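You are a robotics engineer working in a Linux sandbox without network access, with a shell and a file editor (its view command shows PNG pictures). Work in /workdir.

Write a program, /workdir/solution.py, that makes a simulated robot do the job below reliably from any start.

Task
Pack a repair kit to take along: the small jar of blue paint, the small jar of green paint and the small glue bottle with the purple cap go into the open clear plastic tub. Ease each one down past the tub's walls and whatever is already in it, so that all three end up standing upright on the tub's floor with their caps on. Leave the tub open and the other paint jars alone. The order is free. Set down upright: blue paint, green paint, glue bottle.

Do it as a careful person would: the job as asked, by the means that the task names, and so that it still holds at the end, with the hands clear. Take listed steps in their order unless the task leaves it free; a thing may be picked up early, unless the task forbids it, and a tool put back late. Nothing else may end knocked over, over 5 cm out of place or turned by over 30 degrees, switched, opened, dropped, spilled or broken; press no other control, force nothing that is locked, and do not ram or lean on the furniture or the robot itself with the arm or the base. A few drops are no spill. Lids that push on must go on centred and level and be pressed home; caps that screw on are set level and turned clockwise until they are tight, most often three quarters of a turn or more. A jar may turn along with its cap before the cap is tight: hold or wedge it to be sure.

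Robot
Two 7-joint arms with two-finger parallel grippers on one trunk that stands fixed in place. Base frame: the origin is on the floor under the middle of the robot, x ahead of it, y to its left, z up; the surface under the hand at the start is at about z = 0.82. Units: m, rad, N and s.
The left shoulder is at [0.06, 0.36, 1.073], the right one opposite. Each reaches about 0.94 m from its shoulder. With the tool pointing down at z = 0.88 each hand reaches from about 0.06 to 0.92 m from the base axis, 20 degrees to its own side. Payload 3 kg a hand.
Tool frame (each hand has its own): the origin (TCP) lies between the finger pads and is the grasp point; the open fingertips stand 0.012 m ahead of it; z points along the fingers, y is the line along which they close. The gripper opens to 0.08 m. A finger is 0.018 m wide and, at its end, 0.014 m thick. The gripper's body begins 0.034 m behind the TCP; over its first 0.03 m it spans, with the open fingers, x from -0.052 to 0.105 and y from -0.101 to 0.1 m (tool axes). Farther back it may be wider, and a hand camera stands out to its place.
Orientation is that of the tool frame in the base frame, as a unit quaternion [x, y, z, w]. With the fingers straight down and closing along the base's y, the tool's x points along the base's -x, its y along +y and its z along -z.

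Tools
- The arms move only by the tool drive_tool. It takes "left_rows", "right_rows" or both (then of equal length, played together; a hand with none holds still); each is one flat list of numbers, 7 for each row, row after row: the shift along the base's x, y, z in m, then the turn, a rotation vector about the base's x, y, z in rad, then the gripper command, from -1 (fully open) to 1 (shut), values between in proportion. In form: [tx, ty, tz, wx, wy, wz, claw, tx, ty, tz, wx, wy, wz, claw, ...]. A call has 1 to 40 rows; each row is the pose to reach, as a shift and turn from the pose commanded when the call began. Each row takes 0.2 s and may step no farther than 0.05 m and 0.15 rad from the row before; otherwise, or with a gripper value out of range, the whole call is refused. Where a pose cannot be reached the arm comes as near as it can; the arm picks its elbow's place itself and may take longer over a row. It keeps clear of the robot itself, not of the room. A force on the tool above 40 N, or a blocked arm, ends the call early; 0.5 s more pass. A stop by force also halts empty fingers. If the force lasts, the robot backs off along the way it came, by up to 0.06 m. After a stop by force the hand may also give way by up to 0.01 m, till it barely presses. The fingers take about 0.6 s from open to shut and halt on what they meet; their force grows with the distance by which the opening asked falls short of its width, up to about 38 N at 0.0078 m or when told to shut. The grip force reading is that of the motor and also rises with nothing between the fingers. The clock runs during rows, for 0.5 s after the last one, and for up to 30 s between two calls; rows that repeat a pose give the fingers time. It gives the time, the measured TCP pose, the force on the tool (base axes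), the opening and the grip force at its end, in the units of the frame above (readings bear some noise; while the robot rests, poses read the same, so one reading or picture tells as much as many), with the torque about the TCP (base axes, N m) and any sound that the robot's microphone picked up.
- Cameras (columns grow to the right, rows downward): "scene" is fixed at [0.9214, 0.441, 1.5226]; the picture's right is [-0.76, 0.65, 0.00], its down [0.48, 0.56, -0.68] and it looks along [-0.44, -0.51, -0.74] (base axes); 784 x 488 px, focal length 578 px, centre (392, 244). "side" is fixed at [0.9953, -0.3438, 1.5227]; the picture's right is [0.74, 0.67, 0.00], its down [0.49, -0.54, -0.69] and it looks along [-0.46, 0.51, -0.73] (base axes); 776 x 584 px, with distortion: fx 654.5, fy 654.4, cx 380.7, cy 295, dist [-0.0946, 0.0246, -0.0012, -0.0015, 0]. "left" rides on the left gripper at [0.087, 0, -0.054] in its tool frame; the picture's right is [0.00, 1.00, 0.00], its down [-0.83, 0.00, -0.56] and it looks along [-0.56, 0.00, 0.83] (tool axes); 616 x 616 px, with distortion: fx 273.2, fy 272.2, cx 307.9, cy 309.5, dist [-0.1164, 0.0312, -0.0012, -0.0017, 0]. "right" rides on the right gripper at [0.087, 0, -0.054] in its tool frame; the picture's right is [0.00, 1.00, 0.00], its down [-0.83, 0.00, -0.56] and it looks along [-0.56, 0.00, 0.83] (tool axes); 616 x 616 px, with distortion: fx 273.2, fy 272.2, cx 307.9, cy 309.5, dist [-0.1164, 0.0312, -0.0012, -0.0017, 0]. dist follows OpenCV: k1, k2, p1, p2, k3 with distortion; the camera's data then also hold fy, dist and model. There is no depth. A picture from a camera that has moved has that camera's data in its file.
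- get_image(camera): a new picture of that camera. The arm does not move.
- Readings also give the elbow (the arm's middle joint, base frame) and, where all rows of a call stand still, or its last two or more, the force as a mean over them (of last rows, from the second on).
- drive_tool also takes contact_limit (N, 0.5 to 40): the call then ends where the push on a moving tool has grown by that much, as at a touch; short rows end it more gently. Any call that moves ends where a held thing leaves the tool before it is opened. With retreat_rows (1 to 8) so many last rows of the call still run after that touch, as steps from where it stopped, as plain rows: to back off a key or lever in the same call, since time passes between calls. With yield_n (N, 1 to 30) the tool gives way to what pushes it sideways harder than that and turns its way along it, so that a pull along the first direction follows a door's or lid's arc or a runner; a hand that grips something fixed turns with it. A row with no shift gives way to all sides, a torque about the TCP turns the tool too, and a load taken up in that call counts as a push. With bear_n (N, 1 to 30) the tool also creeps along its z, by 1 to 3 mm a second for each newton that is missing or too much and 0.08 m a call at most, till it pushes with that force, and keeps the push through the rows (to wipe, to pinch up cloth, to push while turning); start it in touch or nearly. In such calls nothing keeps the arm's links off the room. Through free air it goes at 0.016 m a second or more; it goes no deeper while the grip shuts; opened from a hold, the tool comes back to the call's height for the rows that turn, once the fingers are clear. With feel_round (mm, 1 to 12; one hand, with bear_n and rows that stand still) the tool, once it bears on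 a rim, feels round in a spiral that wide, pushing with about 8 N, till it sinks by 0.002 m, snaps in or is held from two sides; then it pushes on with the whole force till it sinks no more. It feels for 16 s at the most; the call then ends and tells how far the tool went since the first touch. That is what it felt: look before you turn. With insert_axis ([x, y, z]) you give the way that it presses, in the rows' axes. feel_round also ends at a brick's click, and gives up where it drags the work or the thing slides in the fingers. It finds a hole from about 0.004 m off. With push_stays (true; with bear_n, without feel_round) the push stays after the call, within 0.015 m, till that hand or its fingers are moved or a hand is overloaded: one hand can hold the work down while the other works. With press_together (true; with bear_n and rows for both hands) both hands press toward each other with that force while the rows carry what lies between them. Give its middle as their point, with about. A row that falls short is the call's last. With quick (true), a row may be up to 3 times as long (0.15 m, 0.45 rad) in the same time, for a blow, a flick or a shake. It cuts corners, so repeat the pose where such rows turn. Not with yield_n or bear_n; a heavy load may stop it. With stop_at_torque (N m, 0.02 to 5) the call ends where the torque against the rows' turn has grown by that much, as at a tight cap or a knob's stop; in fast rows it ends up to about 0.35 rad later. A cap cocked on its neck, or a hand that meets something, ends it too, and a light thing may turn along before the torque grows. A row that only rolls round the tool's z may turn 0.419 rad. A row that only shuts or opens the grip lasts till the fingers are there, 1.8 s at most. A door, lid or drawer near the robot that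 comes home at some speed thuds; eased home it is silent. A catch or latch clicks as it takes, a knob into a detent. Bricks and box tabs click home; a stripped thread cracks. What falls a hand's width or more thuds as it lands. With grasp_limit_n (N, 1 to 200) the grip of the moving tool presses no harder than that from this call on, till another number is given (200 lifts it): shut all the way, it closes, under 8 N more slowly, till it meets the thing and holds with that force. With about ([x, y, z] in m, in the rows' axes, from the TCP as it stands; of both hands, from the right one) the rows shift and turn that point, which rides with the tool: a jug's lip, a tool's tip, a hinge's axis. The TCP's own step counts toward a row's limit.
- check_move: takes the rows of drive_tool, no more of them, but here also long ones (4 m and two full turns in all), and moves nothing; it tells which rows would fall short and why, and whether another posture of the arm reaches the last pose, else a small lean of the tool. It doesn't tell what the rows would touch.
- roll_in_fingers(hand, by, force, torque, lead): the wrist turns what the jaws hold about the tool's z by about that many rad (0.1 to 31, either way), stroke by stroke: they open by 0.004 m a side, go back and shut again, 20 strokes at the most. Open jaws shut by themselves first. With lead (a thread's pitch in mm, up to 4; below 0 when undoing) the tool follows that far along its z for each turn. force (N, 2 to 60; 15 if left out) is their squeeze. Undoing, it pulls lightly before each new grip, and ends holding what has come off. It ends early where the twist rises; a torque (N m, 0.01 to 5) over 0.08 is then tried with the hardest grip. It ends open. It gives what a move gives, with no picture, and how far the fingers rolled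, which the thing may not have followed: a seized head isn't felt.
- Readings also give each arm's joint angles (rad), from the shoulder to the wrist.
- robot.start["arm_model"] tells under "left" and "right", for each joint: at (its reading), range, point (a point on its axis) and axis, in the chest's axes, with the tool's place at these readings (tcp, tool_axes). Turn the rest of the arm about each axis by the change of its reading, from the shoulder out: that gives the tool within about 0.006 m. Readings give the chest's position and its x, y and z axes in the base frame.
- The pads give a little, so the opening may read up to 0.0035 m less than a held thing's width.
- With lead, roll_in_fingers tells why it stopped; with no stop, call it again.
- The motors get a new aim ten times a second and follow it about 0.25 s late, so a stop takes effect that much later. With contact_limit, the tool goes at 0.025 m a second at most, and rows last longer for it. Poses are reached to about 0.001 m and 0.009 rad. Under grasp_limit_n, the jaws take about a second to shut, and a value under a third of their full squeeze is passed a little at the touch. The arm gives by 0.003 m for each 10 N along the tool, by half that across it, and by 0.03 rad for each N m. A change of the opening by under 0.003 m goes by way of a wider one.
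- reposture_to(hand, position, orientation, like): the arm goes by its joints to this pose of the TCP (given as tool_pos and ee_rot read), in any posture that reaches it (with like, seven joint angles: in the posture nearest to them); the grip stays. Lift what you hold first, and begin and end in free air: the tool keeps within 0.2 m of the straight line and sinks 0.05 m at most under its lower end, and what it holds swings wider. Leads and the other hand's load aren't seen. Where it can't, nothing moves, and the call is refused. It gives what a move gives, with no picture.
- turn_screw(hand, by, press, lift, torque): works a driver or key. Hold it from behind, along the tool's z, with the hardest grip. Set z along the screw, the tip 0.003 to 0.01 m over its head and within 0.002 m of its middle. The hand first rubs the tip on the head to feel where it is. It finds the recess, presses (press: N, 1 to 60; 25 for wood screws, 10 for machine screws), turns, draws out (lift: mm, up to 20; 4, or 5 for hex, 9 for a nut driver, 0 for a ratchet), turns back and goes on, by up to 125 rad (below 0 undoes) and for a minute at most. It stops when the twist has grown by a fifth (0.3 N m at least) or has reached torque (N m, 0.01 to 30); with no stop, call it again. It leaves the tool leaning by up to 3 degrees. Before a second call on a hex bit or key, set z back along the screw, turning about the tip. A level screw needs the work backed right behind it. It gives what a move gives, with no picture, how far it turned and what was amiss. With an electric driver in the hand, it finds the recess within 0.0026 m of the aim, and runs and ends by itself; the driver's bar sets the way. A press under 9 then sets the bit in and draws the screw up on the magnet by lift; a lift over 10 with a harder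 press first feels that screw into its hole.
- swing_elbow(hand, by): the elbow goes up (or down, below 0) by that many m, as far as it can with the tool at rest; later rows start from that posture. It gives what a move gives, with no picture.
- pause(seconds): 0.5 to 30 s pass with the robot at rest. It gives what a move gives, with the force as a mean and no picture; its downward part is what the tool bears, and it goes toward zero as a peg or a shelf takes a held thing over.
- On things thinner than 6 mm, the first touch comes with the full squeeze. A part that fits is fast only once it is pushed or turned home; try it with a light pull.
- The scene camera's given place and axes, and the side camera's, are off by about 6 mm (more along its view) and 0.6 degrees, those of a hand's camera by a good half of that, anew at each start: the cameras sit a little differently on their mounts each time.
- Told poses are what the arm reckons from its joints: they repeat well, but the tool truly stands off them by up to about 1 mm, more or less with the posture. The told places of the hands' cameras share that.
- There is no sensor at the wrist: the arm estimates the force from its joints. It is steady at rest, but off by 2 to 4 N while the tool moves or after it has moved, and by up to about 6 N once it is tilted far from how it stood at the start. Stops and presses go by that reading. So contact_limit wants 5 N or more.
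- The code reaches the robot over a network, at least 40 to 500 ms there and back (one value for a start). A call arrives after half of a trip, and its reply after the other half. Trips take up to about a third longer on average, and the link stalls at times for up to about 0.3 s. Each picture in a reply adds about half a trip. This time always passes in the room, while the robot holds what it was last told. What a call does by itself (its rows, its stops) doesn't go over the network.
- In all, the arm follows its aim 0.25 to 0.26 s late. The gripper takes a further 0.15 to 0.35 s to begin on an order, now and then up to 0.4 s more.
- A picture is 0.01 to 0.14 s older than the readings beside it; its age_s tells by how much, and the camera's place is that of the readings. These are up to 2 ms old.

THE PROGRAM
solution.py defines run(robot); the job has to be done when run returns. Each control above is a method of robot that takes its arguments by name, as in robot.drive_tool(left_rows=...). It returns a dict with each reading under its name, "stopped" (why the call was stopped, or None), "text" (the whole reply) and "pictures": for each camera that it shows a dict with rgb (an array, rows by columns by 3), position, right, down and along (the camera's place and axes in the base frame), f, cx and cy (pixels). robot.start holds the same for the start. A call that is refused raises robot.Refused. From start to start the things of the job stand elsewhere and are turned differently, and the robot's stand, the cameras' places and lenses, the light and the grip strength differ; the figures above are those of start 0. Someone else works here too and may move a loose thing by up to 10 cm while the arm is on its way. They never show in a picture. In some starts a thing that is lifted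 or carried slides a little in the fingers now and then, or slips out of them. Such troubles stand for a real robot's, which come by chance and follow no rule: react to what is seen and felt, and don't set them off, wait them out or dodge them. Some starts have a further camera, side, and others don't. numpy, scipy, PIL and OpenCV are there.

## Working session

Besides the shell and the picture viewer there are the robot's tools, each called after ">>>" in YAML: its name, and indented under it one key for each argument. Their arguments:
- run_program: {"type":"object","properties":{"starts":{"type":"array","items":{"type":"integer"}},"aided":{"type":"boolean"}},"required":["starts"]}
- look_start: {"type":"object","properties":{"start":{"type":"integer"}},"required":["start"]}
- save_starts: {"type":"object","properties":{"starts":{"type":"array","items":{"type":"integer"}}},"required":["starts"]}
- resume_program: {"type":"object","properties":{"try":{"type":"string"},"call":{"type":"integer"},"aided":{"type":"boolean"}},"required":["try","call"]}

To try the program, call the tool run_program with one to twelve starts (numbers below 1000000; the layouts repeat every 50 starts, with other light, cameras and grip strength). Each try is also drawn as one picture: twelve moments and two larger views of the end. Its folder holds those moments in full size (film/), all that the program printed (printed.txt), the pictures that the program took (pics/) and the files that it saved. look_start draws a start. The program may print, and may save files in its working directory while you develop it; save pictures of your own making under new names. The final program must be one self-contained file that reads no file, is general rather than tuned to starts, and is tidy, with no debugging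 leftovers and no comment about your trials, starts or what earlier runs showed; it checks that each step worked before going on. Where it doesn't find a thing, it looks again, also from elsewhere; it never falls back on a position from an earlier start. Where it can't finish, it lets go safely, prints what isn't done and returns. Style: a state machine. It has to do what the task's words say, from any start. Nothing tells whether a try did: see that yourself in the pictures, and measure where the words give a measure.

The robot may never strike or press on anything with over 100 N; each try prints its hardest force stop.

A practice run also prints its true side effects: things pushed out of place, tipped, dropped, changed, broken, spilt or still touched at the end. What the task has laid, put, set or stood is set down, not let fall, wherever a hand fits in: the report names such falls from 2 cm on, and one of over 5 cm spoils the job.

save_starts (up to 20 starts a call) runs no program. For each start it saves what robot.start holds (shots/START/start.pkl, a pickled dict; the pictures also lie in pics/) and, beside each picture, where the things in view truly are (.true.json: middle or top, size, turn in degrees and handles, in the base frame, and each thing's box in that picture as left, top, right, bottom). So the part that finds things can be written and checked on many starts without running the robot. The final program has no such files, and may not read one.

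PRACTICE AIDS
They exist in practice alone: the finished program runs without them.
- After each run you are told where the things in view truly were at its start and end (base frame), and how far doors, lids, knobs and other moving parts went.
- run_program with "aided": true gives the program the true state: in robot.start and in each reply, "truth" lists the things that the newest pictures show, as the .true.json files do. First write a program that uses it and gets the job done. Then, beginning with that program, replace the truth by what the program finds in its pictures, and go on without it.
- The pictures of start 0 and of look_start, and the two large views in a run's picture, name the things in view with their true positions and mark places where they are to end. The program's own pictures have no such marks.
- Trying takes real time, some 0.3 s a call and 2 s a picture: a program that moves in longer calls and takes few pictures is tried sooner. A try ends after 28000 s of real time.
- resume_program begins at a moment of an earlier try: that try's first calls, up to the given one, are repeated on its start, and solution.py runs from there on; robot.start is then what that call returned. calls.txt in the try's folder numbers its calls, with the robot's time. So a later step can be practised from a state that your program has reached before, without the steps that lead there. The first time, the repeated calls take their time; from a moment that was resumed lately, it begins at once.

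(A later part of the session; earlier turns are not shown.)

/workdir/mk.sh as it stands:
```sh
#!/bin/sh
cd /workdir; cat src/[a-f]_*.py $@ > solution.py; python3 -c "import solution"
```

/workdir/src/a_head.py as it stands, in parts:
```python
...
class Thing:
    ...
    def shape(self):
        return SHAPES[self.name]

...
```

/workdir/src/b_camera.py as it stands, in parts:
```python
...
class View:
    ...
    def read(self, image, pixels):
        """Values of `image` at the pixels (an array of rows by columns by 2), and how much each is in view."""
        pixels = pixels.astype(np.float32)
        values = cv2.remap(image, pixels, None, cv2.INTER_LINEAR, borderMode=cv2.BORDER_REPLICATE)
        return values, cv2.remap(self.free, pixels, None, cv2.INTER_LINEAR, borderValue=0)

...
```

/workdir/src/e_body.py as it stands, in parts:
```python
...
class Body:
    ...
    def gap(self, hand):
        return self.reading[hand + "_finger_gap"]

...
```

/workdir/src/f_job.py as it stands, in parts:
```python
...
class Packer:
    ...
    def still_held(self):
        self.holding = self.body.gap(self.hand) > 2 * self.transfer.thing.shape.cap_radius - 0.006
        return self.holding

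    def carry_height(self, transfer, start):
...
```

>>> run_program:
  starts: [701,704,707,710,713,716,719,722,725,728]

```text
start 701: the program ran to its end; ended at 144 s after 71 calls; force stops 0; side effects: none; picture: runs/041_start701/film.png
truly, at the start (base frame, m): slate blue paint pot middle [0.8, 0.25, 0.845], turned -90.0 degrees; carry box top [0.701, 0.102, 0.824], turned -6.0 degrees; moss green paint pot middle [0.8, -0.13, 0.845], turned -90.0 degrees; super glue bottle middle [0.76, -0.23, 0.862], turned -90.0 degrees; super glue cap middle [0.76, -0.23, 0.892], turned -90.0 degrees; storage tub middle [0.701, 0.102, 0.85], turned -6.0 degrees; moss green pot lid middle [0.8, -0.13, 0.868], turned -90.0 degrees; yellow ochre pot lid middle [0.76, 0.35, 0.868], turned -90.0 degrees; slate blue pot lid middle [0.8, 0.25, 0.868], turned -90.0 degrees; yellow ochre paint pot middle [0.76, 0.35, 0.845], turned -90.0 degrees; lid middle [0.78, -0.5, 0.833], turned -90.0 degrees
truly, at the end (base frame, m): slate blue paint pot middle [0.743, 0.095, 0.849], turned -90.0 degrees; carry box top [0.701, 0.101, 0.824], turned -6.0 degrees; moss green paint pot middle [0.701, 0.1, 0.849], turned -70.0 degrees; super glue bottle middle [0.658, 0.103, 0.866], turned -70.0 degrees; yellow ochre pot lid middle [0.76, 0.35, 0.868], turned -90.0 degrees; lid middle [0.78, -0.5, 0.833], turned -90.0 degrees; yellow ochre paint pot middle [0.76, 0.35, 0.845], turned -90.0 degrees
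truly, parts that move: primer spray button slides from 0 (shut) to 3 (open) mm: -0 at the start, -0 to -0 on the way, -0 at the end
All three stand in the tub.

start 704: the program ran to its end; ended at 161 s after 72 calls; force stops 0; side effects: none; picture: runs/041_start704/film.png
truly, at the start (base frame, m): slate blue paint pot middle [0.7, 0.25, 0.845], turned -90.0 degrees; carry box top [0.63, -0.011, 0.824], turned -96.0 degrees; moss green paint pot middle [0.7, -0.13, 0.845], turned -90.0 degrees; super glue bottle middle [0.66, -0.23, 0.862], turned -90.0 degrees; super glue cap middle [0.66, -0.23, 0.892], turned -90.0 degrees; slate blue pot lid middle [0.7, 0.25, 0.868], turned -90.0 degrees; yellow ochre pot lid middle [0.66, 0.35, 0.868], turned -90.0 degrees; yellow ochre paint pot middle [0.66, 0.35, 0.845], turned -90.0 degrees; lid middle [0.68, -0.5, 0.833], turned -90.0 degrees; moss green pot lid middle [0.7, -0.13, 0.868], turned -90.0 degrees; storage tub middle [0.63, -0.011, 0.85], turned -96.0 degrees; primer spray button middle [0.88, -0.535, 0.972], slid to -0.0 (shut 0.0, open 0.003); pigment dish middle [0.85, -0.24, 0.826], turned -90.0 degrees; scouring sponge middle [0.88, -0.43, 0.836]; primer can middle [0.88, -0.535, 0.891], turned -90.0 degrees; black pigment brush middle [0.93, -0.345, 0.825], turned 0.0 degrees
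truly, at the end (base frame, m): slate blue paint pot middle [0.627, -0.01, 0.849], turned -119.0 degrees; carry box top [0.63, -0.011, 0.824], turned -96.0 degrees; moss green paint pot middle [0.633, 0.032, 0.849], turned -20.0 degrees; super glue bottle middle [0.624, -0.052, 0.866], turned -59.0 degrees; yellow ochre pot lid middle [0.66, 0.35, 0.868], turned -90.0 degrees; lid middle [0.68, -0.5, 0.833], turned -90.0 degrees; yellow ochre paint pot middle [0.66, 0.35, 0.845], turned -90.0 degrees; primer spray button middle [0.88, -0.535, 0.972], slid to -0.0 (shut 0.0, open 0.003)
truly, parts that move: primer spray button slides from 0 (shut) to 3 (open) mm: -0 at the start, -0 to -0 on the way, -0 at the end
All three stand in the tub.

start 707: the program ran to its end; ended at 127 s after 71 calls; force stops 0; side effects: none; picture: runs/041_start707/film.png
truly, at the start (base frame, m): slate blue paint pot middle [0.8, 0.25, 0.845], turned -90.0 degrees; carry box top [0.714, 0.028, 0.824], turned 25.0 degrees; moss green paint pot middle [0.8, -0.13, 0.845], turned -90.0 degrees; super glue bottle middle [0.76, -0.23, 0.862], turned -90.0 degrees; yellow ochre pot lid middle [0.76, 0.35, 0.868], turned -90.0 degrees; super glue cap middle [0.76, -0.23, 0.892], turned -90.0 degrees; slate blue pot lid middle [0.8, 0.25, 0.868], turned -90.0 degrees; yellow ochre paint pot middle [0.76, 0.35, 0.845], turned -90.0 degrees; moss green pot lid middle [0.8, -0.13, 0.868], turned -90.0 degrees; storage tub middle [0.714, 0.028, 0.85], turned 25.0 degrees
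truly, at the end (base frame, m): slate blue paint pot middle [0.751, 0.048, 0.849], turned -59.0 degrees; carry box top [0.714, 0.029, 0.824], turned 26.0 degrees; moss green paint pot middle [0.714, 0.03, 0.849], turned -40.0 degrees; super glue bottle middle [0.676, 0.01, 0.866], turned -70.0 degrees; yellow ochre pot lid middle [0.76, 0.35, 0.868], turned -90.0 degrees; lid middle [0.78, -0.5, 0.833], turned -90.0 degrees; yellow ochre paint pot middle [0.76, 0.35, 0.845], turned -90.0 degrees
truly, parts that move: primer spray button slides from 0 (shut) to 3 (open) mm: -0 at the start, -0 to -0 on the way, -0 at the end
All three stand in the tub.

start 710: the program ran to its end; ended at 132 s after 71 calls; force stops 0; side effects: none; picture: runs/041_start710/film.png
truly, at the start (base frame, m): slate blue paint pot middle [0.75, 0.25, 0.845], turned -90.0 degrees; carry box top [0.78, 0.104, 0.824], turned 180.0 degrees; moss green paint pot middle [0.75, -0.13, 0.845], turned -90.0 degrees; super glue bottle middle [0.71, -0.23, 0.862], turned -90.0 degrees; yellow ochre pot lid middle [0.71, 0.35, 0.868], turned -90.0 degrees; super glue cap middle [0.71, -0.23, 0.892], turned -90.0 degrees; slate blue pot lid middle [0.75, 0.25, 0.868], turned -90.0 degrees; yellow ochre paint pot middle [0.71, 0.35, 0.845], turned -90.0 degrees; moss green pot lid middle [0.75, -0.13, 0.868], turned -90.0 degrees; storage tub middle [0.78, 0.104, 0.85], turned 180.0 degrees; rusty model barrier middle [0.9, 0.51, 0.829], turned -90.0 degrees; pigment dish middle [0.9, -0.24, 0.826], turned -90.0 degrees; lid middle [0.73, -0.5, 0.833], turned -90.0 degrees
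truly, at the end (base frame, m): slate blue paint pot middle [0.781, 0.106, 0.849], turned -119.0 degrees; carry box top [0.781, 0.106, 0.824], turned -180.0 degrees; moss green paint pot middle [0.822, 0.108, 0.849], turned -49.0 degrees; super glue bottle middle [0.737, 0.107, 0.866], turned -71.0 degrees; yellow ochre pot lid middle [0.71, 0.35, 0.868], turned -90.0 degrees; lid middle [0.73, -0.5, 0.833], turned -90.0 degrees; yellow ochre paint pot middle [0.71, 0.35, 0.845], turned -90.0 degrees
All three stand in the tub.

start 713: the program ran to its end; ended at 140 s after 71 calls; force stops 0; side effects: none; picture: runs/041_start713/film.png
truly, at the start (base frame, m): slate blue paint pot middle [0.75, 0.25, 0.845], turned -90.0 degrees; carry box top [0.769, 0.095, 0.824], turned -88.0 degrees; moss green paint pot middle [0.75, -0.13, 0.845], turned -90.0 degrees; super glue bottle middle [0.71, -0.23, 0.862], turned -90.0 degrees; super glue cap middle [0.71, -0.23, 0.892], turned -90.0 degrees; yellow ochre pot lid middle [0.71, 0.35, 0.868], turned -90.0 degrees; moss green pot lid middle [0.75, -0.13, 0.868], turned -90.0 degrees; slate blue pot lid middle [0.75, 0.25, 0.868], turned -90.0 degrees; yellow ochre paint pot middle [0.71, 0.35, 0.845], turned -90.0 degrees; lid middle [0.73, -0.5, 0.833], turned -90.0 degrees; storage tub middle [0.769, 0.095, 0.85], turned -88.0 degrees; pigment dish middle [0.9, -0.24, 0.826], turned -90.0 degrees; primer spray button middle [0.93, -0.535, 0.972], slid to -0.0 (shut 0.0, open 0.003); scouring sponge middle [0.93, -0.43, 0.836]
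truly, at the end (base frame, m): slate blue paint pot middle [0.768, 0.095, 0.849], turned -100.0 degrees; carry box top [0.769, 0.095, 0.824], turned -88.0 degrees; moss green paint pot middle [0.767, 0.138, 0.849], turned -140.0 degrees; super glue bottle middle [0.771, 0.052, 0.866], turned -60.0 degrees; yellow ochre pot lid middle [0.71, 0.35, 0.868], turned -90.0 degrees; lid middle [0.73, -0.5, 0.833], turned -90.0 degrees; yellow ochre paint pot middle [0.71, 0.35, 0.845], turned -90.0 degrees
truly, parts that move: primer spray button slides from 0 (shut) to 3 (open) mm: -0 at the start, -0 to -0 on the way, -0 at the end
All three stand in the tub.

start 716: the program ran to its end; ended at 144 s after 72 calls; force stops 0; side effects: none; picture: runs/041_start716/film.png
truly, at the start (base frame, m): slate blue paint pot middle [0.7, 0.3, 0.845], turned -90.0 degrees; carry box top [0.729, 0.075, 0.824], turned -177.0 degrees; moss green paint pot middle [0.7, -0.08, 0.845], turned -90.0 degrees; super glue bottle middle [0.66, -0.18, 0.862], turned -90.0 degrees; super glue cap middle [0.66, -0.18, 0.892], turned -90.0 degrees; yellow ochre pot lid middle [0.66, 0.4, 0.868], turned -90.0 degrees; slate blue pot lid middle [0.7, 0.3, 0.868], turned -90.0 degrees; yellow ochre paint pot middle [0.66, 0.4, 0.845], turned -90.0 degrees; lid middle [0.68, -0.45, 0.833], turned -90.0 degrees; moss green pot lid middle [0.7, -0.08, 0.868], turned -90.0 degrees; storage tub middle [0.729, 0.075, 0.85], turned -177.0 degrees; pigment dish middle [0.85, -0.19, 0.826], turned -90.0 degrees; scouring sponge middle [0.88, -0.38, 0.836]; primer can middle [0.88, -0.485, 0.891], turned -90.0 degrees; black pigment brush middle [0.93, -0.295, 0.825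], turned 0.0 degrees; red paint brush middle [0.93, -0.26, 0.825], turned 0.0 degrees
truly, at the end (base frame, m): slate blue paint pot middle [0.73, 0.074, 0.849], turned -120.0 degrees; carry box top [0.729, 0.075, 0.824], turned -177.0 degrees; moss green paint pot middle [0.689, 0.072, 0.849], turned -110.0 degrees; super glue bottle middle [0.772, 0.077, 0.866], turned -70.0 degrees; yellow ochre pot lid middle [0.66, 0.4, 0.868], turned -90.0 degrees; yellow ochre paint pot middle [0.66, 0.4, 0.845], turned -90.0 degrees; lid middle [0.68, -0.45, 0.833], turned -90.0 degrees; primer spray button middle [0.88, -0.485, 0.972], slid to -0.0 (shut 0.0, open 0.003)
truly, parts that move: primer spray button slides from 0 (shut) to 3 (open) mm: -0 at the start, -0 to -0 on the way, -0 at the end
All three stand in the tub.

start 719: the program ran to its end; ended at 253 s after 130 calls; force stops 0; side effects: none; picture: runs/041_start719/film.png
truly, at the start (base frame, m): slate blue paint pot middle [0.8, 0.2, 0.845], turned -90.0 degrees; carry box top [0.759, 0.053, 0.824], turned -156.0 degrees; moss green paint pot middle [0.8, -0.18, 0.845], turned -90.0 degrees; super glue bottle middle [0.76, -0.28, 0.862], turned -90.0 degrees; yellow ochre pot lid middle [0.76, 0.3, 0.868], turned -90.0 degrees; storage tub middle [0.759, 0.053, 0.85], turned -156.0 degrees; slate blue pot lid middle [0.8, 0.2, 0.868], turned -90.0 degrees; yellow ochre paint pot middle [0.76, 0.3, 0.845], turned -90.0 degrees; super glue cap middle [0.76, -0.28, 0.892], turned -90.0 degrees; moss green pot lid middle [0.8, -0.18, 0.868], turned -90.0 degrees
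truly, at the end (base frame, m): slate blue paint pot middle [0.758, 0.054, 0.849], turned -100.0 degrees; carry box top [0.759, 0.053, 0.824], turned -157.0 degrees; moss green paint pot middle [0.72, 0.037, 0.849], turned -55.0 degrees; super glue bottle middle [0.797, 0.069, 0.866], turned -60.0 degrees; lid middle [0.78, -0.55, 0.833], turned -90.0 degrees; yellow ochre pot lid middle [0.76, 0.3, 0.868], turned -90.0 degrees; yellow ochre paint pot middle [0.76, 0.3, 0.845], turned -90.0 degrees
truly, parts that move: primer spray button slides from 0 (shut) to 3 (open) mm: -0 at the start, -0 to -0 on the way, -0 at the end
All three stand in the tub.

start 722: the program ran to its end; ended at 466 s after 197 calls; force stops 0; side effects: none; picture: runs/041_start722/film.png
truly, at the start (base frame, m): slate blue paint pot middle [0.7, 0.25, 0.845], turned -90.0 degrees; carry box top [0.721, 0.073, 0.824], turned -110.0 degrees; moss green paint pot middle [0.7, -0.13, 0.845], turned -90.0 degrees; super glue bottle middle [0.66, -0.23, 0.862], turned -90.0 degrees; super glue cap middle [0.66, -0.23, 0.892], turned -90.0 degrees; moss green pot lid middle [0.7, -0.13, 0.868], turned -90.0 degrees; slate blue pot lid middle [0.7, 0.25, 0.868], turned -90.0 degrees; yellow ochre pot lid middle [0.66, 0.35, 0.868], turned -90.0 degrees; yellow ochre paint pot middle [0.66, 0.35, 0.845], turned -90.0 degrees; storage tub middle [0.721, 0.073, 0.85], turned -110.0 degrees; pigment dish middle [0.85, -0.24, 0.826], turned -90.0 degrees; brown paint dish middle [0.94, -0.24, 0.826], turned -90.0 degrees; lid middle [0.68, -0.5, 0.833], turned -90.0 degrees; red paint brush middle [0.93, -0.31, 0.825], turned 0.0 degrees; scouring sponge middle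 [0.88, -0.43, 0.836]; primer spray button middle [0.88, -0.535, 0.972], slid to -0.0 (shut 0.0, open 0.003)
truly, at the end (base frame, m): slate blue paint pot middle [0.704, 0.094, 0.849], turned 157.0 degrees; carry box top [0.691, 0.055, 0.824], turned -111.0 degrees; moss green paint pot middle [0.69, 0.055, 0.849], turned -91.0 degrees; super glue bottle middle [0.676, 0.014, 0.866], turned -71.0 degrees; yellow ochre pot lid middle [0.66, 0.35, 0.868], turned -90.0 degrees; lid middle [0.68, -0.5, 0.833], turned -90.0 degrees; yellow ochre paint pot middle [0.66, 0.35, 0.845], turned -90.0 degrees; primer spray button middle [0.88, -0.535, 0.972], slid to -0.0 (shut 0.0, open 0.003)
truly, parts that move: primer spray button slides from 0 (shut) to 3 (open) mm: -0 at the start, -0 to -0 on the way, -0 at the end; height gauge head slides from 0 (shut) to 95 (open) mm: 60 at the start, 60 to 60 on the way, 60 at the end
All three stand in the tub.

start 725: the program ran to its end; ended at 141 s after 72 calls; force stops 0; side effects: none; picture: runs/041_start725/film.png
truly, at the start (base frame, m): slate blue paint pot middle [0.7, 0.2, 0.845], turned -90.0 degrees; carry box top [0.711, -0.039, 0.824], turned 31.0 degrees; moss green paint pot middle [0.7, -0.18, 0.845], turned -90.0 degrees; super glue bottle middle [0.66, -0.28, 0.862], turned -90.0 degrees; super glue cap middle [0.66, -0.28, 0.892], turned -90.0 degrees; yellow ochre pot lid middle [0.66, 0.3, 0.868], turned -90.0 degrees; slate blue pot lid middle [0.7, 0.2, 0.868], turned -90.0 degrees; moss green pot lid middle [0.7, -0.18, 0.868], turned -90.0 degrees; yellow ochre paint pot middle [0.66, 0.3, 0.845], turned -90.0 degrees; storage tub middle [0.711, -0.039, 0.85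], turned 31.0 degrees
truly, at the end (base frame, m): slate blue paint pot middle [0.71, -0.038, 0.849], turned -110.0 degrees; carry box top [0.711, -0.039, 0.824], turned 31.0 degrees; moss green paint pot middle [0.747, -0.016, 0.849], turned -80.0 degrees; super glue bottle middle [0.675, -0.061, 0.866], turned -70.0 degrees; lid middle [0.68, -0.55, 0.833], turned -90.0 degrees; yellow ochre pot lid middle [0.66, 0.3, 0.868], turned -90.0 degrees; yellow ochre paint pot middle [0.66, 0.3, 0.845], turned -90.0 degrees
All three stand in the tub.

start 728: the program ran to its end; ended at 352 s after 180 calls; force stops 0; side effects: none; picture: runs/041_start728/film.png
truly, at the start (base frame, m): slate blue paint pot middle [0.75, 0.25, 0.845], turned -90.0 degrees; carry box top [0.697, 0.064, 0.824], turned 33.0 degrees; moss green paint pot middle [0.75, -0.13, 0.845], turned -90.0 degrees; super glue bottle middle [0.71, -0.23, 0.862], turned -90.0 degrees; super glue cap middle [0.71, -0.23, 0.892], turned -90.0 degrees; moss green pot lid middle [0.75, -0.13, 0.868], turned -90.0 degrees; diorama base board middle [0.71, 0.93, 0.824], turned -90.0 degrees; storage tub middle [0.697, 0.064, 0.85], turned 33.0 degrees
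truly, at the end (base frame, m): slate blue paint pot middle [0.733, 0.087, 0.849], turned -50.0 degrees; carry box top [0.697, 0.064, 0.824], turned 33.0 degrees; moss green paint pot middle [0.697, 0.066, 0.849], turned -139.0 degrees; super glue bottle middle [0.661, 0.043, 0.866], turned -70.0 degrees; yellow ochre pot lid middle [0.71, 0.35, 0.868], turned -90.0 degrees; lid middle [0.73, -0.5, 0.833], turned -90.0 degrees; yellow ochre paint pot middle [0.71, 0.35, 0.845], turned -90.0 degrees
truly, parts that move: primer spray button slides from 0 (shut) to 3 (open) mm: -0 at the start, -0 to -0 on the way, -0 at the end
All three stand in the tub.
```

```bash
cd /workdir && cp solution.py old/solution_v9.py && cp -r src old/src_v9 && for s in 719 722 728; do echo "== $s"; cat runs/041_start$s/printed.txt; grep -n -i "left the tool\|thud\|stopped\|refus" runs/041_start$s/calls.txt | cut -c1-220 | head -30; done; head -5 runs/041_start722/calls.txt | cut -c1-250
```

```text
== 719
All three stand in the tub.
== 722
All three stand in the tub.
== 728
All three stand in the tub.
1 1.5 s drive_tool
2 1.8 s get_image
3 2.1 s get_image
4 5.3 s drive_tool
5 5.5 s get_image
```

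View /workdir/runs/041_start722/film.png

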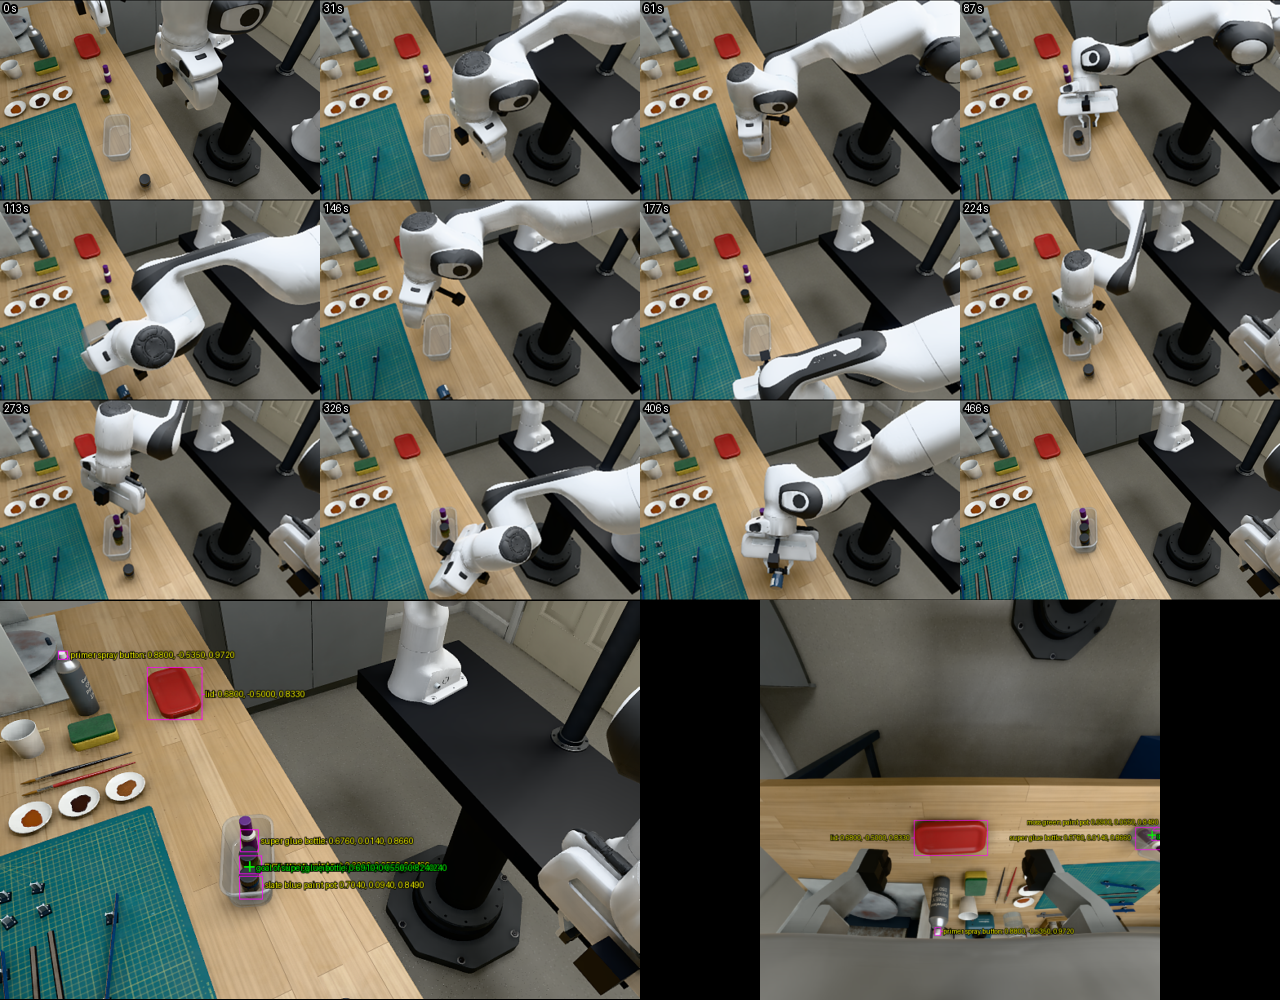

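```bash
cd /workdir && python3 - <<'EOF'
p="src/f_job.py"; s=open(p).read()
old='''        self.holding = self.body.gap(self.hand) > 2 * self.transfer.thing.shape.cap_radius - 0.006
        return self.holding
'''
new='''        """Whether the fingers are still kept apart by the thing."""
        thing = self.transfer.thing
        if self.holding and self.body.gap(self.hand) < 2 * thing.shape.cap_radius - 0.006:
            print(f"The {thing.name} has slipped out of the fingers.")
            self.holding = False
        return self.holding
'''
assert s.count(old)==1
open(p,"w").write(s.replace(old,new))
EOF
cat harness.py | head -70; cat summ.sh; cat lg2.sh
```

```text
# ======== development harness
import pickle, time, traceback
N={'slate blue paint pot':BLUE,'moss green paint pot':GREEN,'super glue bottle':GLUE,'yellow ochre paint pot':OTHER,'storage tub':'tub'}
class Spy:
    def __init__(s,robot):
        s.r=robot;s.start={'arm_model':{h:{'point':[[0.06,0.36*y,0.0]]} for h,y in(('left',1),('right',-1))},**robot.start};s.Refused=robot.Refused;s.log=open('log.txt','w');s.W={};s.shots=[];s.p=None;s.state='';s.rel=None;s.note(robot.start)
    def say(s,*a): print(round(s.p.body.reading['clock'],1) if s.p else 0,*a,file=s.log,flush=True)
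    def note(s,r):
        held=s.p.transfer.thing.name if s.p and s.p.holding else None
        for t in r.get('truth',[]):
            k=N.get(t['name'])
            if not k: continue
            if k in s.W and k!=held and s.state not in('MOVE_TUB','SET_TUB_DOWN') and (np.linalg.norm(np.array(t['centre'])-s.W[k]['centre'])>(.0012 if k=='tub' else .0025) or abs(t.get('tilt',0)-s.W[k].get('tilt',0))>4): s.say('   !moved',k,s.W[k]['centre'],'->',t['centre'],'yaw',t['yaw'],'tilt',t.get('tilt'))
            s.W[k]=t
            if k==held and s.p.transfer and s.p.hand+'_tool_pos' in r:
                rel=(np.array(t['centre'])-r[s.p.hand+'_tool_pos'])@Rotation.from_quat(r[s.p.hand+'_ee_rot']).as_matrix()
                if s.rel is not None and np.linalg.norm(rel-s.rel)>.003: s.say('   !slid',k,(rel*1e3).round(),'was',(s.rel*1e3).round(),'tilt',t.get('tilt'),'gap',r[s.p.hand+'_finger_gap'],'tcp',r[s.p.hand+'_tool_pos'],'t',r['clock']);s.rel=rel
                if s.rel is None: s.rel=rel
        if not held: s.rel=None
    def __getattr__(s,n):
        def call(**k):
            try: r=getattr(s.r,n)(**k)
            except s.r.Refused as e: s.say('   refused',n,str(e)[:150]);raise
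            if n=='get_image':
                s.shots.append((k['camera'],r['pictures'][k['camera']],{a:b for a,b in s.p.body.reading.items() if a not in('pictures','arm_model','truth','text')},s.state,r.get('truth',[])))
            if n=='check_move':
                if any('short' in a for a in r): s.say('   check:',r['text'].replace('\n',' ')[:200])
            else: s.note(r)
            if r.get('stopped'):
                h=[h for h in HANDS if h+'_rows' in k][0]
                s.say('   stop',r['stopped'][:70],r[h+'_tool_pos'],r[h+'_contact_force'],r[h+'_finger_gap'])
            return r
        return call
class Logged(Packer):
    def step(self,state):
        s=self.body.robot;s.state=state.name;n=len(s.shots);t0=time.process_time()
        nxt=Packer.step(self,state);x=''
        if state in(State.PLAN,State.RESCUE) and nxt is State.APPROACH:
            t=self.transfer;x=f"{t.thing.name} {t.grasp.hand} c{t.cost:.1f} h{t.grasp.height} open{t.grasp.opening:.3f} pick{np.degrees([t.grasp.pose.yaw,t.grasp.pose.lean]).round()} place{np.degrees([t.place.yaw,t.place.lean]).round()} goal{t.goal.foot.round(3)} tilt{np.degrees(t.goal.tilt):.0f}"
        if nxt is State.TAKE_TUB:
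            t=self.tub_move;x=f'{t.hand} c{t.cost:.1f} pick{t.pick.position.round(3)}{np.degrees([t.pick.yaw,t.pick.lean]).round()} n{len(t.route)} lift{t.route[0].position[2]-t.pick.position[2]:.3f} to{(t.place.position-t.pick.position)[:2].round(3)}'
        if state in(State.TAKE_TUB,State.MOVE_TUB,State.LEAVE_TUB): x=f"gap {self.body.gap(self.tub_move.hand)} tub {s.W.get('tub',{}).get('centre')} {s.W.get('tub',{}).get('yaw')} {s.W.get('tub',{}).get('tilt')}"
        if state in(State.CALIBRATE,State.LOOK_ROUND,State.SEARCH,State.INSPECT,State.FOLLOW_TUB) and self.scene:
            x=f"tub{self.scene.tub.centre.round(3)}{np.degrees(self.scene.tub.yaw):.0f} "+' '.join(f"{t.name[:3]}{t.middle[:2].round(3)}"+('' if t.upright else f"t{np.degrees(t.tilt):.0f}h{np.degrees(t.heading):.0f}")+(f'z{t.level:.3f}' if t.level>.826 else '') for t in self.scene.things)
        if state in(State.GRASP,State.LOWER) : x=f"gap {self.body.gap(self.hand)} dz {(self.body.pose(self.hand).position-(self.transfer.place if state is State.LOWER else self.transfer.grasp.pose).position)[2]*1e3:.1f} in hand {None if s.rel is None else (s.rel*1e3).round()}"
        s.say(state.name,'>',nxt.name,f'#{len(s.shots)} cpu{time.process_time()-t0:.1f}',x)
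        return nxt
def run(robot):
    s=Spy(robot);s.p=p=Logged(s)
    try: p.run()
    except Exception: s.say(traceback.format_exc());raise
    finally:
        s.say('END',{k:(t['centre'],t.get('tilt')) for k,t in s.W.items()})
        pickle.dump(s.shots,open('shots.pkl','wb'));pickle.dump({h:(p.body.mount[h],0,0) for h in HANDS},open('mounts.pkl','wb'))
#!/bin/sh
# one block per start: outcome, landings, odd states
for d in runs/$1_start*; do echo "== $d $(wc -l < $d/log.txt) $(cat $d/printed.txt)"; grep -E "landed|TUB|SHAKE|ASIDE|LOOK_ROUND > S|Trace|Error" $d/log.txt | cut -c1-${2:-100}; done
#!/bin/sh
./lg.sh $1 $2 $3 ${4:-125} | grep -vE "LOWER > REL|PLAN > RESC|GRASP > CARRY|slid|SEARCH > INSPECT|CARRY > BACK" | sed -E 's/ open[.0-9]+//; s/(PLAN|RESCUE) > APPROACH//; s/INSPECT > PLAN//; s/stopped in row//'
```

```bash
cd /workdir && ./mk.sh harness.py && echo built
```

```text
built
```

>>> run_program:
  starts: [802,803,805,806,808,809,811,812,814,815,817,818]
  aided: true

```text
start 802: the program ran to its end; ended at 127 s after 71 calls; force stops 0; side effects: none; picture: runs/042_start802/film.png
truly, at the start (base frame, m): slate blue paint pot middle [0.7, 0.25, 0.845], turned -90.0 degrees; carry box top [0.7, 0.11, 0.824], turned 63.0 degrees; moss green paint pot middle [0.7, -0.13, 0.845], turned -90.0 degrees; super glue bottle middle [0.66, -0.23, 0.862], turned -90.0 degrees; super glue cap middle [0.66, -0.23, 0.892], turned -90.0 degrees; moss green pot lid middle [0.7, -0.13, 0.868], turned -90.0 degrees; slate blue pot lid middle [0.7, 0.25, 0.868], turned -90.0 degrees; yellow ochre pot lid middle [0.66, 0.35, 0.868], turned -90.0 degrees; yellow ochre paint pot middle [0.66, 0.35, 0.845], turned -90.0 degrees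; storage tub middle [0.7, 0.11, 0.85], turned 63.0 degrees; pigment dish middle [0.85, -0.24, 0.826], turned -90.0 degrees; lid middle [0.68, -0.5, 0.833], turned -90.0 degrees; brown paint dish middle [0.94, -0.24, 0.826], turned -90.0 degrees; red paint brush middle [0.93, -0.31, 0.825], turned 0.0 degrees; scouring sponge middle [0.88, -0.43, 0.836]; primer spray button middle [0.88, -0.535, 0.972], slid to -0.0 (shut 0.0, open 0.003)
truly, at the end (base frame, m): slate blue paint pot middle [0.7, 0.111, 0.849], turned -80.0 degrees; carry box top [0.699, 0.11, 0.824], turned 63.0 degrees; moss green paint pot middle [0.679, 0.073, 0.849], turned -50.0 degrees; super glue bottle middle [0.716, 0.145, 0.866], turned -60.0 degrees; yellow ochre pot lid middle [0.66, 0.35, 0.868], turned -90.0 degrees; lid middle [0.68, -0.5, 0.833], turned -90.0 degrees; yellow ochre paint pot middle [0.66, 0.35, 0.845], turned -90.0 degrees; primer spray button middle [0.88, -0.535, 0.972], slid to -0.0 (shut 0.0, open 0.003)
truly, parts that move: primer spray button slides from 0 (shut) to 3 (open) mm: -0 at the start, -0 to -0 on the way, -0 at the end
All three stand in the tub.

start 803: the program ran to its end; ended at 137 s after 71 calls; force stops 0; side effects: none; picture: runs/042_start803/film.png
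truly, at the start (base frame, m): slate blue paint pot middle [0.75, 0.3, 0.845], turned -90.0 degrees; carry box top [0.65, 0.1, 0.824], turned 99.0 degrees; moss green paint pot middle [0.75, -0.08, 0.845], turned -90.0 degrees; super glue bottle middle [0.71, -0.18, 0.862], turned -90.0 degrees; slate blue pot lid middle [0.75, 0.3, 0.868], turned -90.0 degrees; super glue cap middle [0.71, -0.18, 0.892], turned -90.0 degrees; yellow ochre pot lid middle [0.71, 0.4, 0.868], turned -90.0 degrees; yellow ochre paint pot middle [0.71, 0.4, 0.845], turned -90.0 degrees; storage tub middle [0.65, 0.1, 0.85], turned 99.0 degrees; moss green pot lid middle [0.75, -0.08, 0.868], turned -90.0 degrees; lid middle [0.73, -0.45, 0.833], turned -90.0 degrees; pigment dish middle [0.9, -0.19, 0.826], turned -90.0 degrees
truly, at the end (base frame, m): slate blue paint pot middle [0.645, 0.144, 0.849], turned -141.0 degrees; carry box top [0.651, 0.102, 0.824], turned 97.0 degrees; moss green paint pot middle [0.651, 0.1, 0.849], turned -50.0 degrees; super glue bottle middle [0.655, 0.06, 0.866], turned -38.0 degrees; yellow ochre pot lid middle [0.71, 0.4, 0.868], turned -90.0 degrees; yellow ochre paint pot middle [0.71, 0.4, 0.845], turned -90.0 degrees; lid middle [0.73, -0.45, 0.833], turned -90.0 degrees; slate blue pot lid middle [0.645, 0.144, 0.872], turned -141.0 degrees
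truly, parts that move: primer spray button slides from 0 (shut) to 3 (open) mm: -0 at the start, -0 to -0 on the way, -0 at the end
All three stand in the tub.

start 805: the program ran to its end; ended at 263 s after 122 calls; force stops 0; side effects: none; picture: runs/042_start805/film.png
truly, at the start (base frame, m): slate blue paint pot middle [0.75, 0.25, 0.845], turned -90.0 degrees; carry box top [0.702, 0.018, 0.824], turned 49.0 degrees; moss green paint pot middle [0.75, -0.13, 0.845], turned -90.0 degrees; super glue bottle middle [0.71, -0.23, 0.862], turned -90.0 degrees; super glue cap middle [0.71, -0.23, 0.892], turned -90.0 degrees; slate blue pot lid middle [0.75, 0.25, 0.868], turned -90.0 degrees; storage tub middle [0.702, 0.018, 0.85], turned 49.0 degrees; yellow ochre pot lid middle [0.71, 0.35, 0.868], turned -90.0 degrees; yellow ochre paint pot middle [0.71, 0.35, 0.845], turned -90.0 degrees; moss green pot lid middle [0.75, -0.13, 0.868], turned -90.0 degrees; lid middle [0.73, -0.5, 0.833], turned -90.0 degrees
truly, at the end (base frame, m): slate blue paint pot middle [0.702, 0.02, 0.849], turned -12.0 degrees; carry box top [0.702, 0.018, 0.824], turned 49.0 degrees; moss green paint pot middle [0.674, -0.012, 0.849], turned -60.0 degrees; super glue bottle middle [0.728, 0.051, 0.866], turned -71.0 degrees; yellow ochre pot lid middle [0.71, 0.35, 0.868], turned -90.0 degrees; lid middle [0.73, -0.5, 0.833], turned -90.0 degrees; yellow ochre paint pot middle [0.71, 0.35, 0.845], turned -90.0 degrees
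truly, parts that move: primer spray button slides from 0 (shut) to 3 (open) mm: -0 at the start, -0 to -0 on the way, -0 at the end; height gauge head slides from 0 (shut) to 95 (open) mm: 60 at the start, 60 to 60 on the way, 60 at the end
The blue paint has slipped out of the fingers.
All three stand in the tub.

start 806: the program ran to its end; ended at 122 s after 70 calls; force stops 0; side effects: none; picture: runs/042_start806/film.png
truly, at the start (base frame, m): slate blue paint pot middle [0.75, 0.3, 0.845], turned -90.0 degrees; carry box top [0.789, 0.173, 0.824], turned -87.0 degrees; moss green paint pot middle [0.75, -0.08, 0.845], turned -90.0 degrees; super glue bottle middle [0.71, -0.18, 0.862], turned -90.0 degrees; super glue cap middle [0.71, -0.18, 0.892], turned -90.0 degrees; slate blue pot lid middle [0.75, 0.3, 0.868], turned -90.0 degrees; yellow ochre pot lid middle [0.71, 0.4, 0.868], turned -90.0 degrees; yellow ochre paint pot middle [0.71, 0.4, 0.845], turned -90.0 degrees; moss green pot lid middle [0.75, -0.08, 0.868], turned -90.0 degrees; storage tub middle [0.789, 0.173, 0.85], turned -87.0 degrees
truly, at the end (base frame, m): slate blue paint pot middle [0.788, 0.173, 0.849], turned -81.0 degrees; carry box top [0.788, 0.173, 0.824], turned -87.0 degrees; moss green paint pot middle [0.789, 0.131, 0.849], turned -131.0 degrees; super glue bottle middle [0.787, 0.215, 0.866], turned -90.0 degrees; yellow ochre pot lid middle [0.71, 0.4, 0.868], turned -90.0 degrees; yellow ochre paint pot middle [0.71, 0.4, 0.845], turned -90.0 degrees; lid middle [0.73, -0.45, 0.833], turned -90.0 degrees
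truly, parts that move: primer spray button slides from 0 (shut) to 3 (open) mm: -0 at the start, -0 to -0 on the way, -0 at the end
All three stand in the tub.

start 808: the program ran to its end; ended at 133 s after 71 calls; force stops 0; side effects: none; picture: runs/042_start808/film.png
truly, at the start (base frame, m): slate blue paint pot middle [0.75, 0.25, 0.845], turned -90.0 degrees; carry box top [0.655, 0.091, 0.824], turned 36.0 degrees; moss green paint pot middle [0.75, -0.13, 0.845], turned -90.0 degrees; super glue bottle middle [0.71, -0.23, 0.862], turned -90.0 degrees; yellow ochre pot lid middle [0.71, 0.35, 0.868], turned -90.0 degrees; slate blue pot lid middle [0.75, 0.25, 0.868], turned -90.0 degrees; yellow ochre paint pot middle [0.71, 0.35, 0.845], turned -90.0 degrees; super glue cap middle [0.71, -0.23, 0.892], turned -90.0 degrees; storage tub middle [0.655, 0.091, 0.85], turned 36.0 degrees; moss green pot lid middle [0.75, -0.13, 0.868], turned -90.0 degrees; pigment dish middle [0.9, -0.24, 0.826], turned -90.0 degrees
truly, at the end (base frame, m): slate blue paint pot middle [0.655, 0.092, 0.849], turned -100.0 degrees; carry box top [0.655, 0.091, 0.824], turned 36.0 degrees; moss green paint pot middle [0.621, 0.066, 0.849], turned -70.0 degrees; super glue bottle middle [0.689, 0.115, 0.866], turned -70.0 degrees; yellow ochre pot lid middle [0.71, 0.35, 0.868], turned -90.0 degrees; lid middle [0.73, -0.5, 0.833], turned -90.0 degrees; yellow ochre paint pot middle [0.71, 0.35, 0.845], turned -90.0 degrees
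All three stand in the tub.

start 809: the program ran to its end; ended at 350 s after 145 calls; force stops 0; side effects: none; picture: runs/042_start809/film.png
truly, at the start (base frame, m): slate blue paint pot middle [0.8, 0.25, 0.845], turned -90.0 degrees; carry box top [0.746, 0.115, 0.824], turned -26.0 degrees; moss green paint pot middle [0.8, -0.13, 0.845], turned -90.0 degrees; super glue bottle middle [0.76, -0.23, 0.862], turned -90.0 degrees; super glue cap middle [0.76, -0.23, 0.892], turned -90.0 degrees; moss green pot lid middle [0.8, -0.13, 0.868], turned -90.0 degrees; yellow ochre pot lid middle [0.76, 0.35, 0.868], turned -90.0 degrees; storage tub middle [0.746, 0.115, 0.85], turned -26.0 degrees; slate blue pot lid middle [0.8, 0.25, 0.868], turned -90.0 degrees; yellow ochre paint pot middle [0.76, 0.35, 0.845], turned -90.0 degrees
truly, at the end (base frame, m): slate blue paint pot middle [0.784, 0.097, 0.849], turned -110.0 degrees; carry box top [0.746, 0.115, 0.824], turned -26.0 degrees; moss green paint pot middle [0.746, 0.115, 0.849], turned 61.0 degrees; super glue bottle middle [0.707, 0.132, 0.866], turned -80.0 degrees; yellow ochre pot lid middle [0.76, 0.35, 0.868], turned -90.0 degrees; lid middle [0.78, -0.5, 0.833], turned -90.0 degrees; yellow ochre paint pot middle [0.76, 0.35, 0.845], turned -90.0 degrees
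truly, parts that move: primer spray button slides from 0 (shut) to 3 (open) mm: -0 at the start, -0 to -0 on the way, -0 at the end
The green paint has slipped out of the fingers.
The green paint has slipped out of the fingers.
All three stand in the tub.

start 811: the program ran to its end; ended at 128 s after 71 calls; force stops 0; side effects: none; picture: runs/042_start811/film.png
truly, at the start (base frame, m): slate blue paint pot middle [0.8, 0.25, 0.845], turned -90.0 degrees; carry box top [0.766, 0.127, 0.824], turned -168.0 degrees; moss green paint pot middle [0.8, -0.13, 0.845], turned -90.0 degrees; super glue bottle middle [0.76, -0.23, 0.862], turned -90.0 degrees; super glue cap middle [0.76, -0.23, 0.892], turned -90.0 degrees; moss green pot lid middle [0.8, -0.13, 0.868], turned -90.0 degrees; yellow ochre pot lid middle [0.76, 0.35, 0.868], turned -90.0 degrees; slate blue pot lid middle [0.8, 0.25, 0.868], turned -90.0 degrees; yellow ochre paint pot middle [0.76, 0.35, 0.845], turned -90.0 degrees; storage tub middle [0.766, 0.127, 0.85], turned -168.0 degrees
truly, at the end (base frame, m): slate blue paint pot middle [0.806, 0.138, 0.849], turned -70.0 degrees; carry box top [0.766, 0.128, 0.824], turned -168.0 degrees; moss green paint pot middle [0.726, 0.12, 0.849], turned -90.0 degrees; super glue bottle middle [0.764, 0.128, 0.866], turned -72.0 degrees; yellow ochre pot lid middle [0.76, 0.35, 0.868], turned -90.0 degrees; lid middle [0.78, -0.5, 0.833], turned -90.0 degrees; yellow ochre paint pot middle [0.76, 0.35, 0.845], turned -90.0 degrees
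truly, parts that move: primer spray button slides from 0 (shut) to 3 (open) mm: -0 at the start, -0 to -0 on the way, -0 at the end
All three stand in the tub.

start 812: the program ran to its end; ended at 131 s after 71 calls; force stops 0; side effects: none; picture: runs/042_start812/film.png
truly, at the start (base frame, m): slate blue paint pot middle [0.7, 0.2, 0.845], turned -90.0 degrees; carry box top [0.733, 0.072, 0.824], turned -95.0 degrees; moss green paint pot middle [0.7, -0.18, 0.845], turned -90.0 degrees; super glue bottle middle [0.66, -0.28, 0.862], turned -90.0 degrees; slate blue pot lid middle [0.7, 0.2, 0.868], turned -90.0 degrees; super glue cap middle [0.66, -0.28, 0.892], turned -90.0 degrees; yellow ochre pot lid middle [0.66, 0.3, 0.868], turned -90.0 degrees; yellow ochre paint pot middle [0.66, 0.3, 0.845], turned -90.0 degrees; storage tub middle [0.733, 0.072, 0.85], turned -95.0 degrees; moss green pot lid middle [0.7, -0.18, 0.868], turned -90.0 degrees; lid middle [0.68, -0.55, 0.833], turned -90.0 degrees
truly, at the end (base frame, m): slate blue paint pot middle [0.737, 0.115, 0.849], turned -121.0 degrees; carry box top [0.734, 0.073, 0.824], turned -96.0 degrees; moss green paint pot middle [0.733, 0.071, 0.849], turned -60.0 degrees; super glue bottle middle [0.728, 0.03, 0.866], turned -50.0 degrees; lid middle [0.68, -0.55, 0.833], turned -90.0 degrees; yellow ochre pot lid middle [0.66, 0.3, 0.868], turned -90.0 degrees; yellow ochre paint pot middle [0.66, 0.3, 0.845], turned -90.0 degrees
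All three stand in the tub.

start 814: the program ran to its end; ended at 176 s after 85 calls; force stops 0; side effects: none; picture: runs/042_start814/film.png
truly, at the start (base frame, m): slate blue paint pot middle [0.8, 0.25, 0.845], turned -90.0 degrees; carry box top [0.706, 0.0, 0.824], turned 129.0 degrees; moss green paint pot middle [0.8, -0.13, 0.845], turned -90.0 degrees; super glue bottle middle [0.76, -0.23, 0.862], turned -90.0 degrees; super glue cap middle [0.76, -0.23, 0.892], turned -90.0 degrees; yellow ochre pot lid middle [0.76, 0.35, 0.868], turned -90.0 degrees; slate blue pot lid middle [0.8, 0.25, 0.868], turned -90.0 degrees; yellow ochre paint pot middle [0.76, 0.35, 0.845], turned -90.0 degrees; moss green pot lid middle [0.8, -0.13, 0.868], turned -90.0 degrees; lid middle [0.78, -0.5, 0.833], turned -90.0 degrees; storage tub middle [0.706, 0.0, 0.85], turned 129.0 degrees; pigment dish middle [0.95, -0.24, 0.826], turned -90.0 degrees
truly, at the end (base frame, m): slate blue paint pot middle [0.682, 0.033, 0.849], turned -130.0 degrees; carry box top [0.707, 0.001, 0.824], turned 129.0 degrees; moss green paint pot middle [0.705, 0.001, 0.849], turned -20.0 degrees; super glue bottle middle [0.731, -0.036, 0.866], turned -113.0 degrees; yellow ochre pot lid middle [0.76, 0.35, 0.868], turned -90.0 degrees; lid middle [0.78, -0.5, 0.833], turned -90.0 degrees; yellow ochre paint pot middle [0.76, 0.35, 0.845], turned -90.0 degrees
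truly, parts that move: primer spray button slides from 0 (shut) to 3 (open) mm: -0 at the start, -0 to -0 on the way, -0 at the end
All three stand in the tub.

start 815: the program ran to its end; ended at 121 s after 71 calls; force stops 0; side effects: none; picture: runs/042_start815/film.png
truly, at the start (base frame, m): slate blue paint pot middle [0.8, 0.3, 0.845], turned -90.0 degrees; carry box top [0.715, 0.195, 0.824], turned -178.0 degrees; moss green paint pot middle [0.8, -0.08, 0.845], turned -90.0 degrees; super glue bottle middle [0.76, -0.18, 0.862], turned -90.0 degrees; super glue cap middle [0.76, -0.18, 0.892], turned -90.0 degrees; storage tub middle [0.715, 0.195, 0.85], turned -178.0 degrees; moss green pot lid middle [0.8, -0.08, 0.868], turned -90.0 degrees; yellow ochre pot lid middle [0.76, 0.4, 0.868], turned -90.0 degrees; slate blue pot lid middle [0.8, 0.3, 0.868], turned -90.0 degrees; yellow ochre paint pot middle [0.76, 0.4, 0.845], turned -90.0 degrees
truly, at the end (base frame, m): slate blue paint pot middle [0.757, 0.197, 0.849], turned -80.0 degrees; carry box top [0.715, 0.196, 0.824], turned -178.0 degrees; moss green paint pot middle [0.671, 0.195, 0.849], turned -110.0 degrees; super glue bottle middle [0.715, 0.196, 0.866], turned -61.0 degrees; yellow ochre pot lid middle [0.76, 0.4, 0.868], turned -90.0 degrees; yellow ochre paint pot middle [0.76, 0.4, 0.845], turned -90.0 degrees; lid middle [0.78, -0.45, 0.833], turned -90.0 degrees; moss green pot lid middle [0.671, 0.195, 0.872], turned -110.0 degrees; super glue cap middle [0.715, 0.196, 0.896], turned -61.0 degrees
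truly, parts that move: primer spray button slides from 0 (shut) to 3 (open) mm: -0 at the start, -0 to -0 on the way, -0 at the end
All three stand in the tub.

start 817: the program ran to its end; ended at 133 s after 71 calls; force stops 0; side effects: none; picture: runs/042_start817/film.png
truly, at the start (base frame, m): slate blue paint pot middle [0.75, 0.3, 0.845], turned -90.0 degrees; carry box top [0.745, 0.008, 0.824], turned 8.0 degrees; moss green paint pot middle [0.75, -0.08, 0.845], turned -90.0 degrees; super glue bottle middle [0.71, -0.18, 0.862], turned -90.0 degrees; slate blue pot lid middle [0.75, 0.3, 0.868], turned -90.0 degrees; super glue cap middle [0.71, -0.18, 0.892], turned -90.0 degrees; yellow ochre pot lid middle [0.71, 0.4, 0.868], turned -90.0 degrees; yellow ochre paint pot middle [0.71, 0.4, 0.845], turned -90.0 degrees; moss green pot lid middle [0.75, -0.08, 0.868], turned -90.0 degrees; storage tub middle [0.745, 0.008, 0.85], turned 8.0 degrees; lid middle [0.73, -0.45, 0.833], turned -90.0 degrees
truly, at the end (base frame, m): slate blue paint pot middle [0.745, 0.008, 0.849], turned -130.0 degrees; carry box top [0.745, 0.008, 0.824], turned 9.0 degrees; moss green paint pot middle [0.704, 0.002, 0.849], turned -150.0 degrees; super glue bottle middle [0.786, 0.015, 0.866], turned -80.0 degrees; yellow ochre pot lid middle [0.71, 0.4, 0.868], turned -90.0 degrees; yellow ochre paint pot middle [0.71, 0.4, 0.845], turned -90.0 degrees; lid middle [0.73, -0.45, 0.833], turned -90.0 degrees
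truly, parts that move: primer spray button slides from 0 (shut) to 3 (open) mm: -0 at the start, -0 to -0 on the way, -0 at the end
All three stand in the tub.

start 818: the program ran to its end; ended at 530 s after 258 calls; force stops 0; side effects: none; picture: runs/042_start818/film.png
truly, at the start (base frame, m): slate blue paint pot middle [0.8, 0.25, 0.845], turned -90.0 degrees; carry box top [0.783, 0.014, 0.824], turned -60.0 degrees; moss green paint pot middle [0.8, -0.13, 0.845], turned -90.0 degrees; super glue bottle middle [0.76, -0.23, 0.862], turned -90.0 degrees; yellow ochre pot lid middle [0.76, 0.35, 0.868], turned -90.0 degrees; slate blue pot lid middle [0.8, 0.25, 0.868], turned -90.0 degrees; yellow ochre paint pot middle [0.76, 0.35, 0.845], turned -90.0 degrees; storage tub middle [0.783, 0.014, 0.85], turned -60.0 degrees; super glue cap middle [0.76, -0.23, 0.892], turned -90.0 degrees; moss green pot lid middle [0.8, -0.13, 0.868], turned -90.0 degrees
truly, at the end (base frame, m): slate blue paint pot middle [0.759, 0.05, 0.849], turned -140.0 degrees; carry box top [0.781, 0.014, 0.824], turned -59.0 degrees; moss green paint pot middle [0.795, -0.019, 0.849], turned -170.0 degrees; super glue bottle middle [0.781, 0.014, 0.866], turned -41.0 degrees; yellow ochre pot lid middle [0.76, 0.35, 0.868], turned -90.0 degrees; lid middle [0.78, -0.5, 0.833], turned -90.0 degrees; yellow ochre paint pot middle [0.76, 0.35, 0.845], turned -90.0 degrees
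truly, parts that move: primer spray button slides from 0 (shut) to 3 (open) mm: -0 at the start, -0 to -0 on the way, -0 at the end
The green paint has slipped out of the fingers.
The green paint has slipped out of the fingers.
The green paint has slipped out of the fingers.
All three stand in the tub.
```

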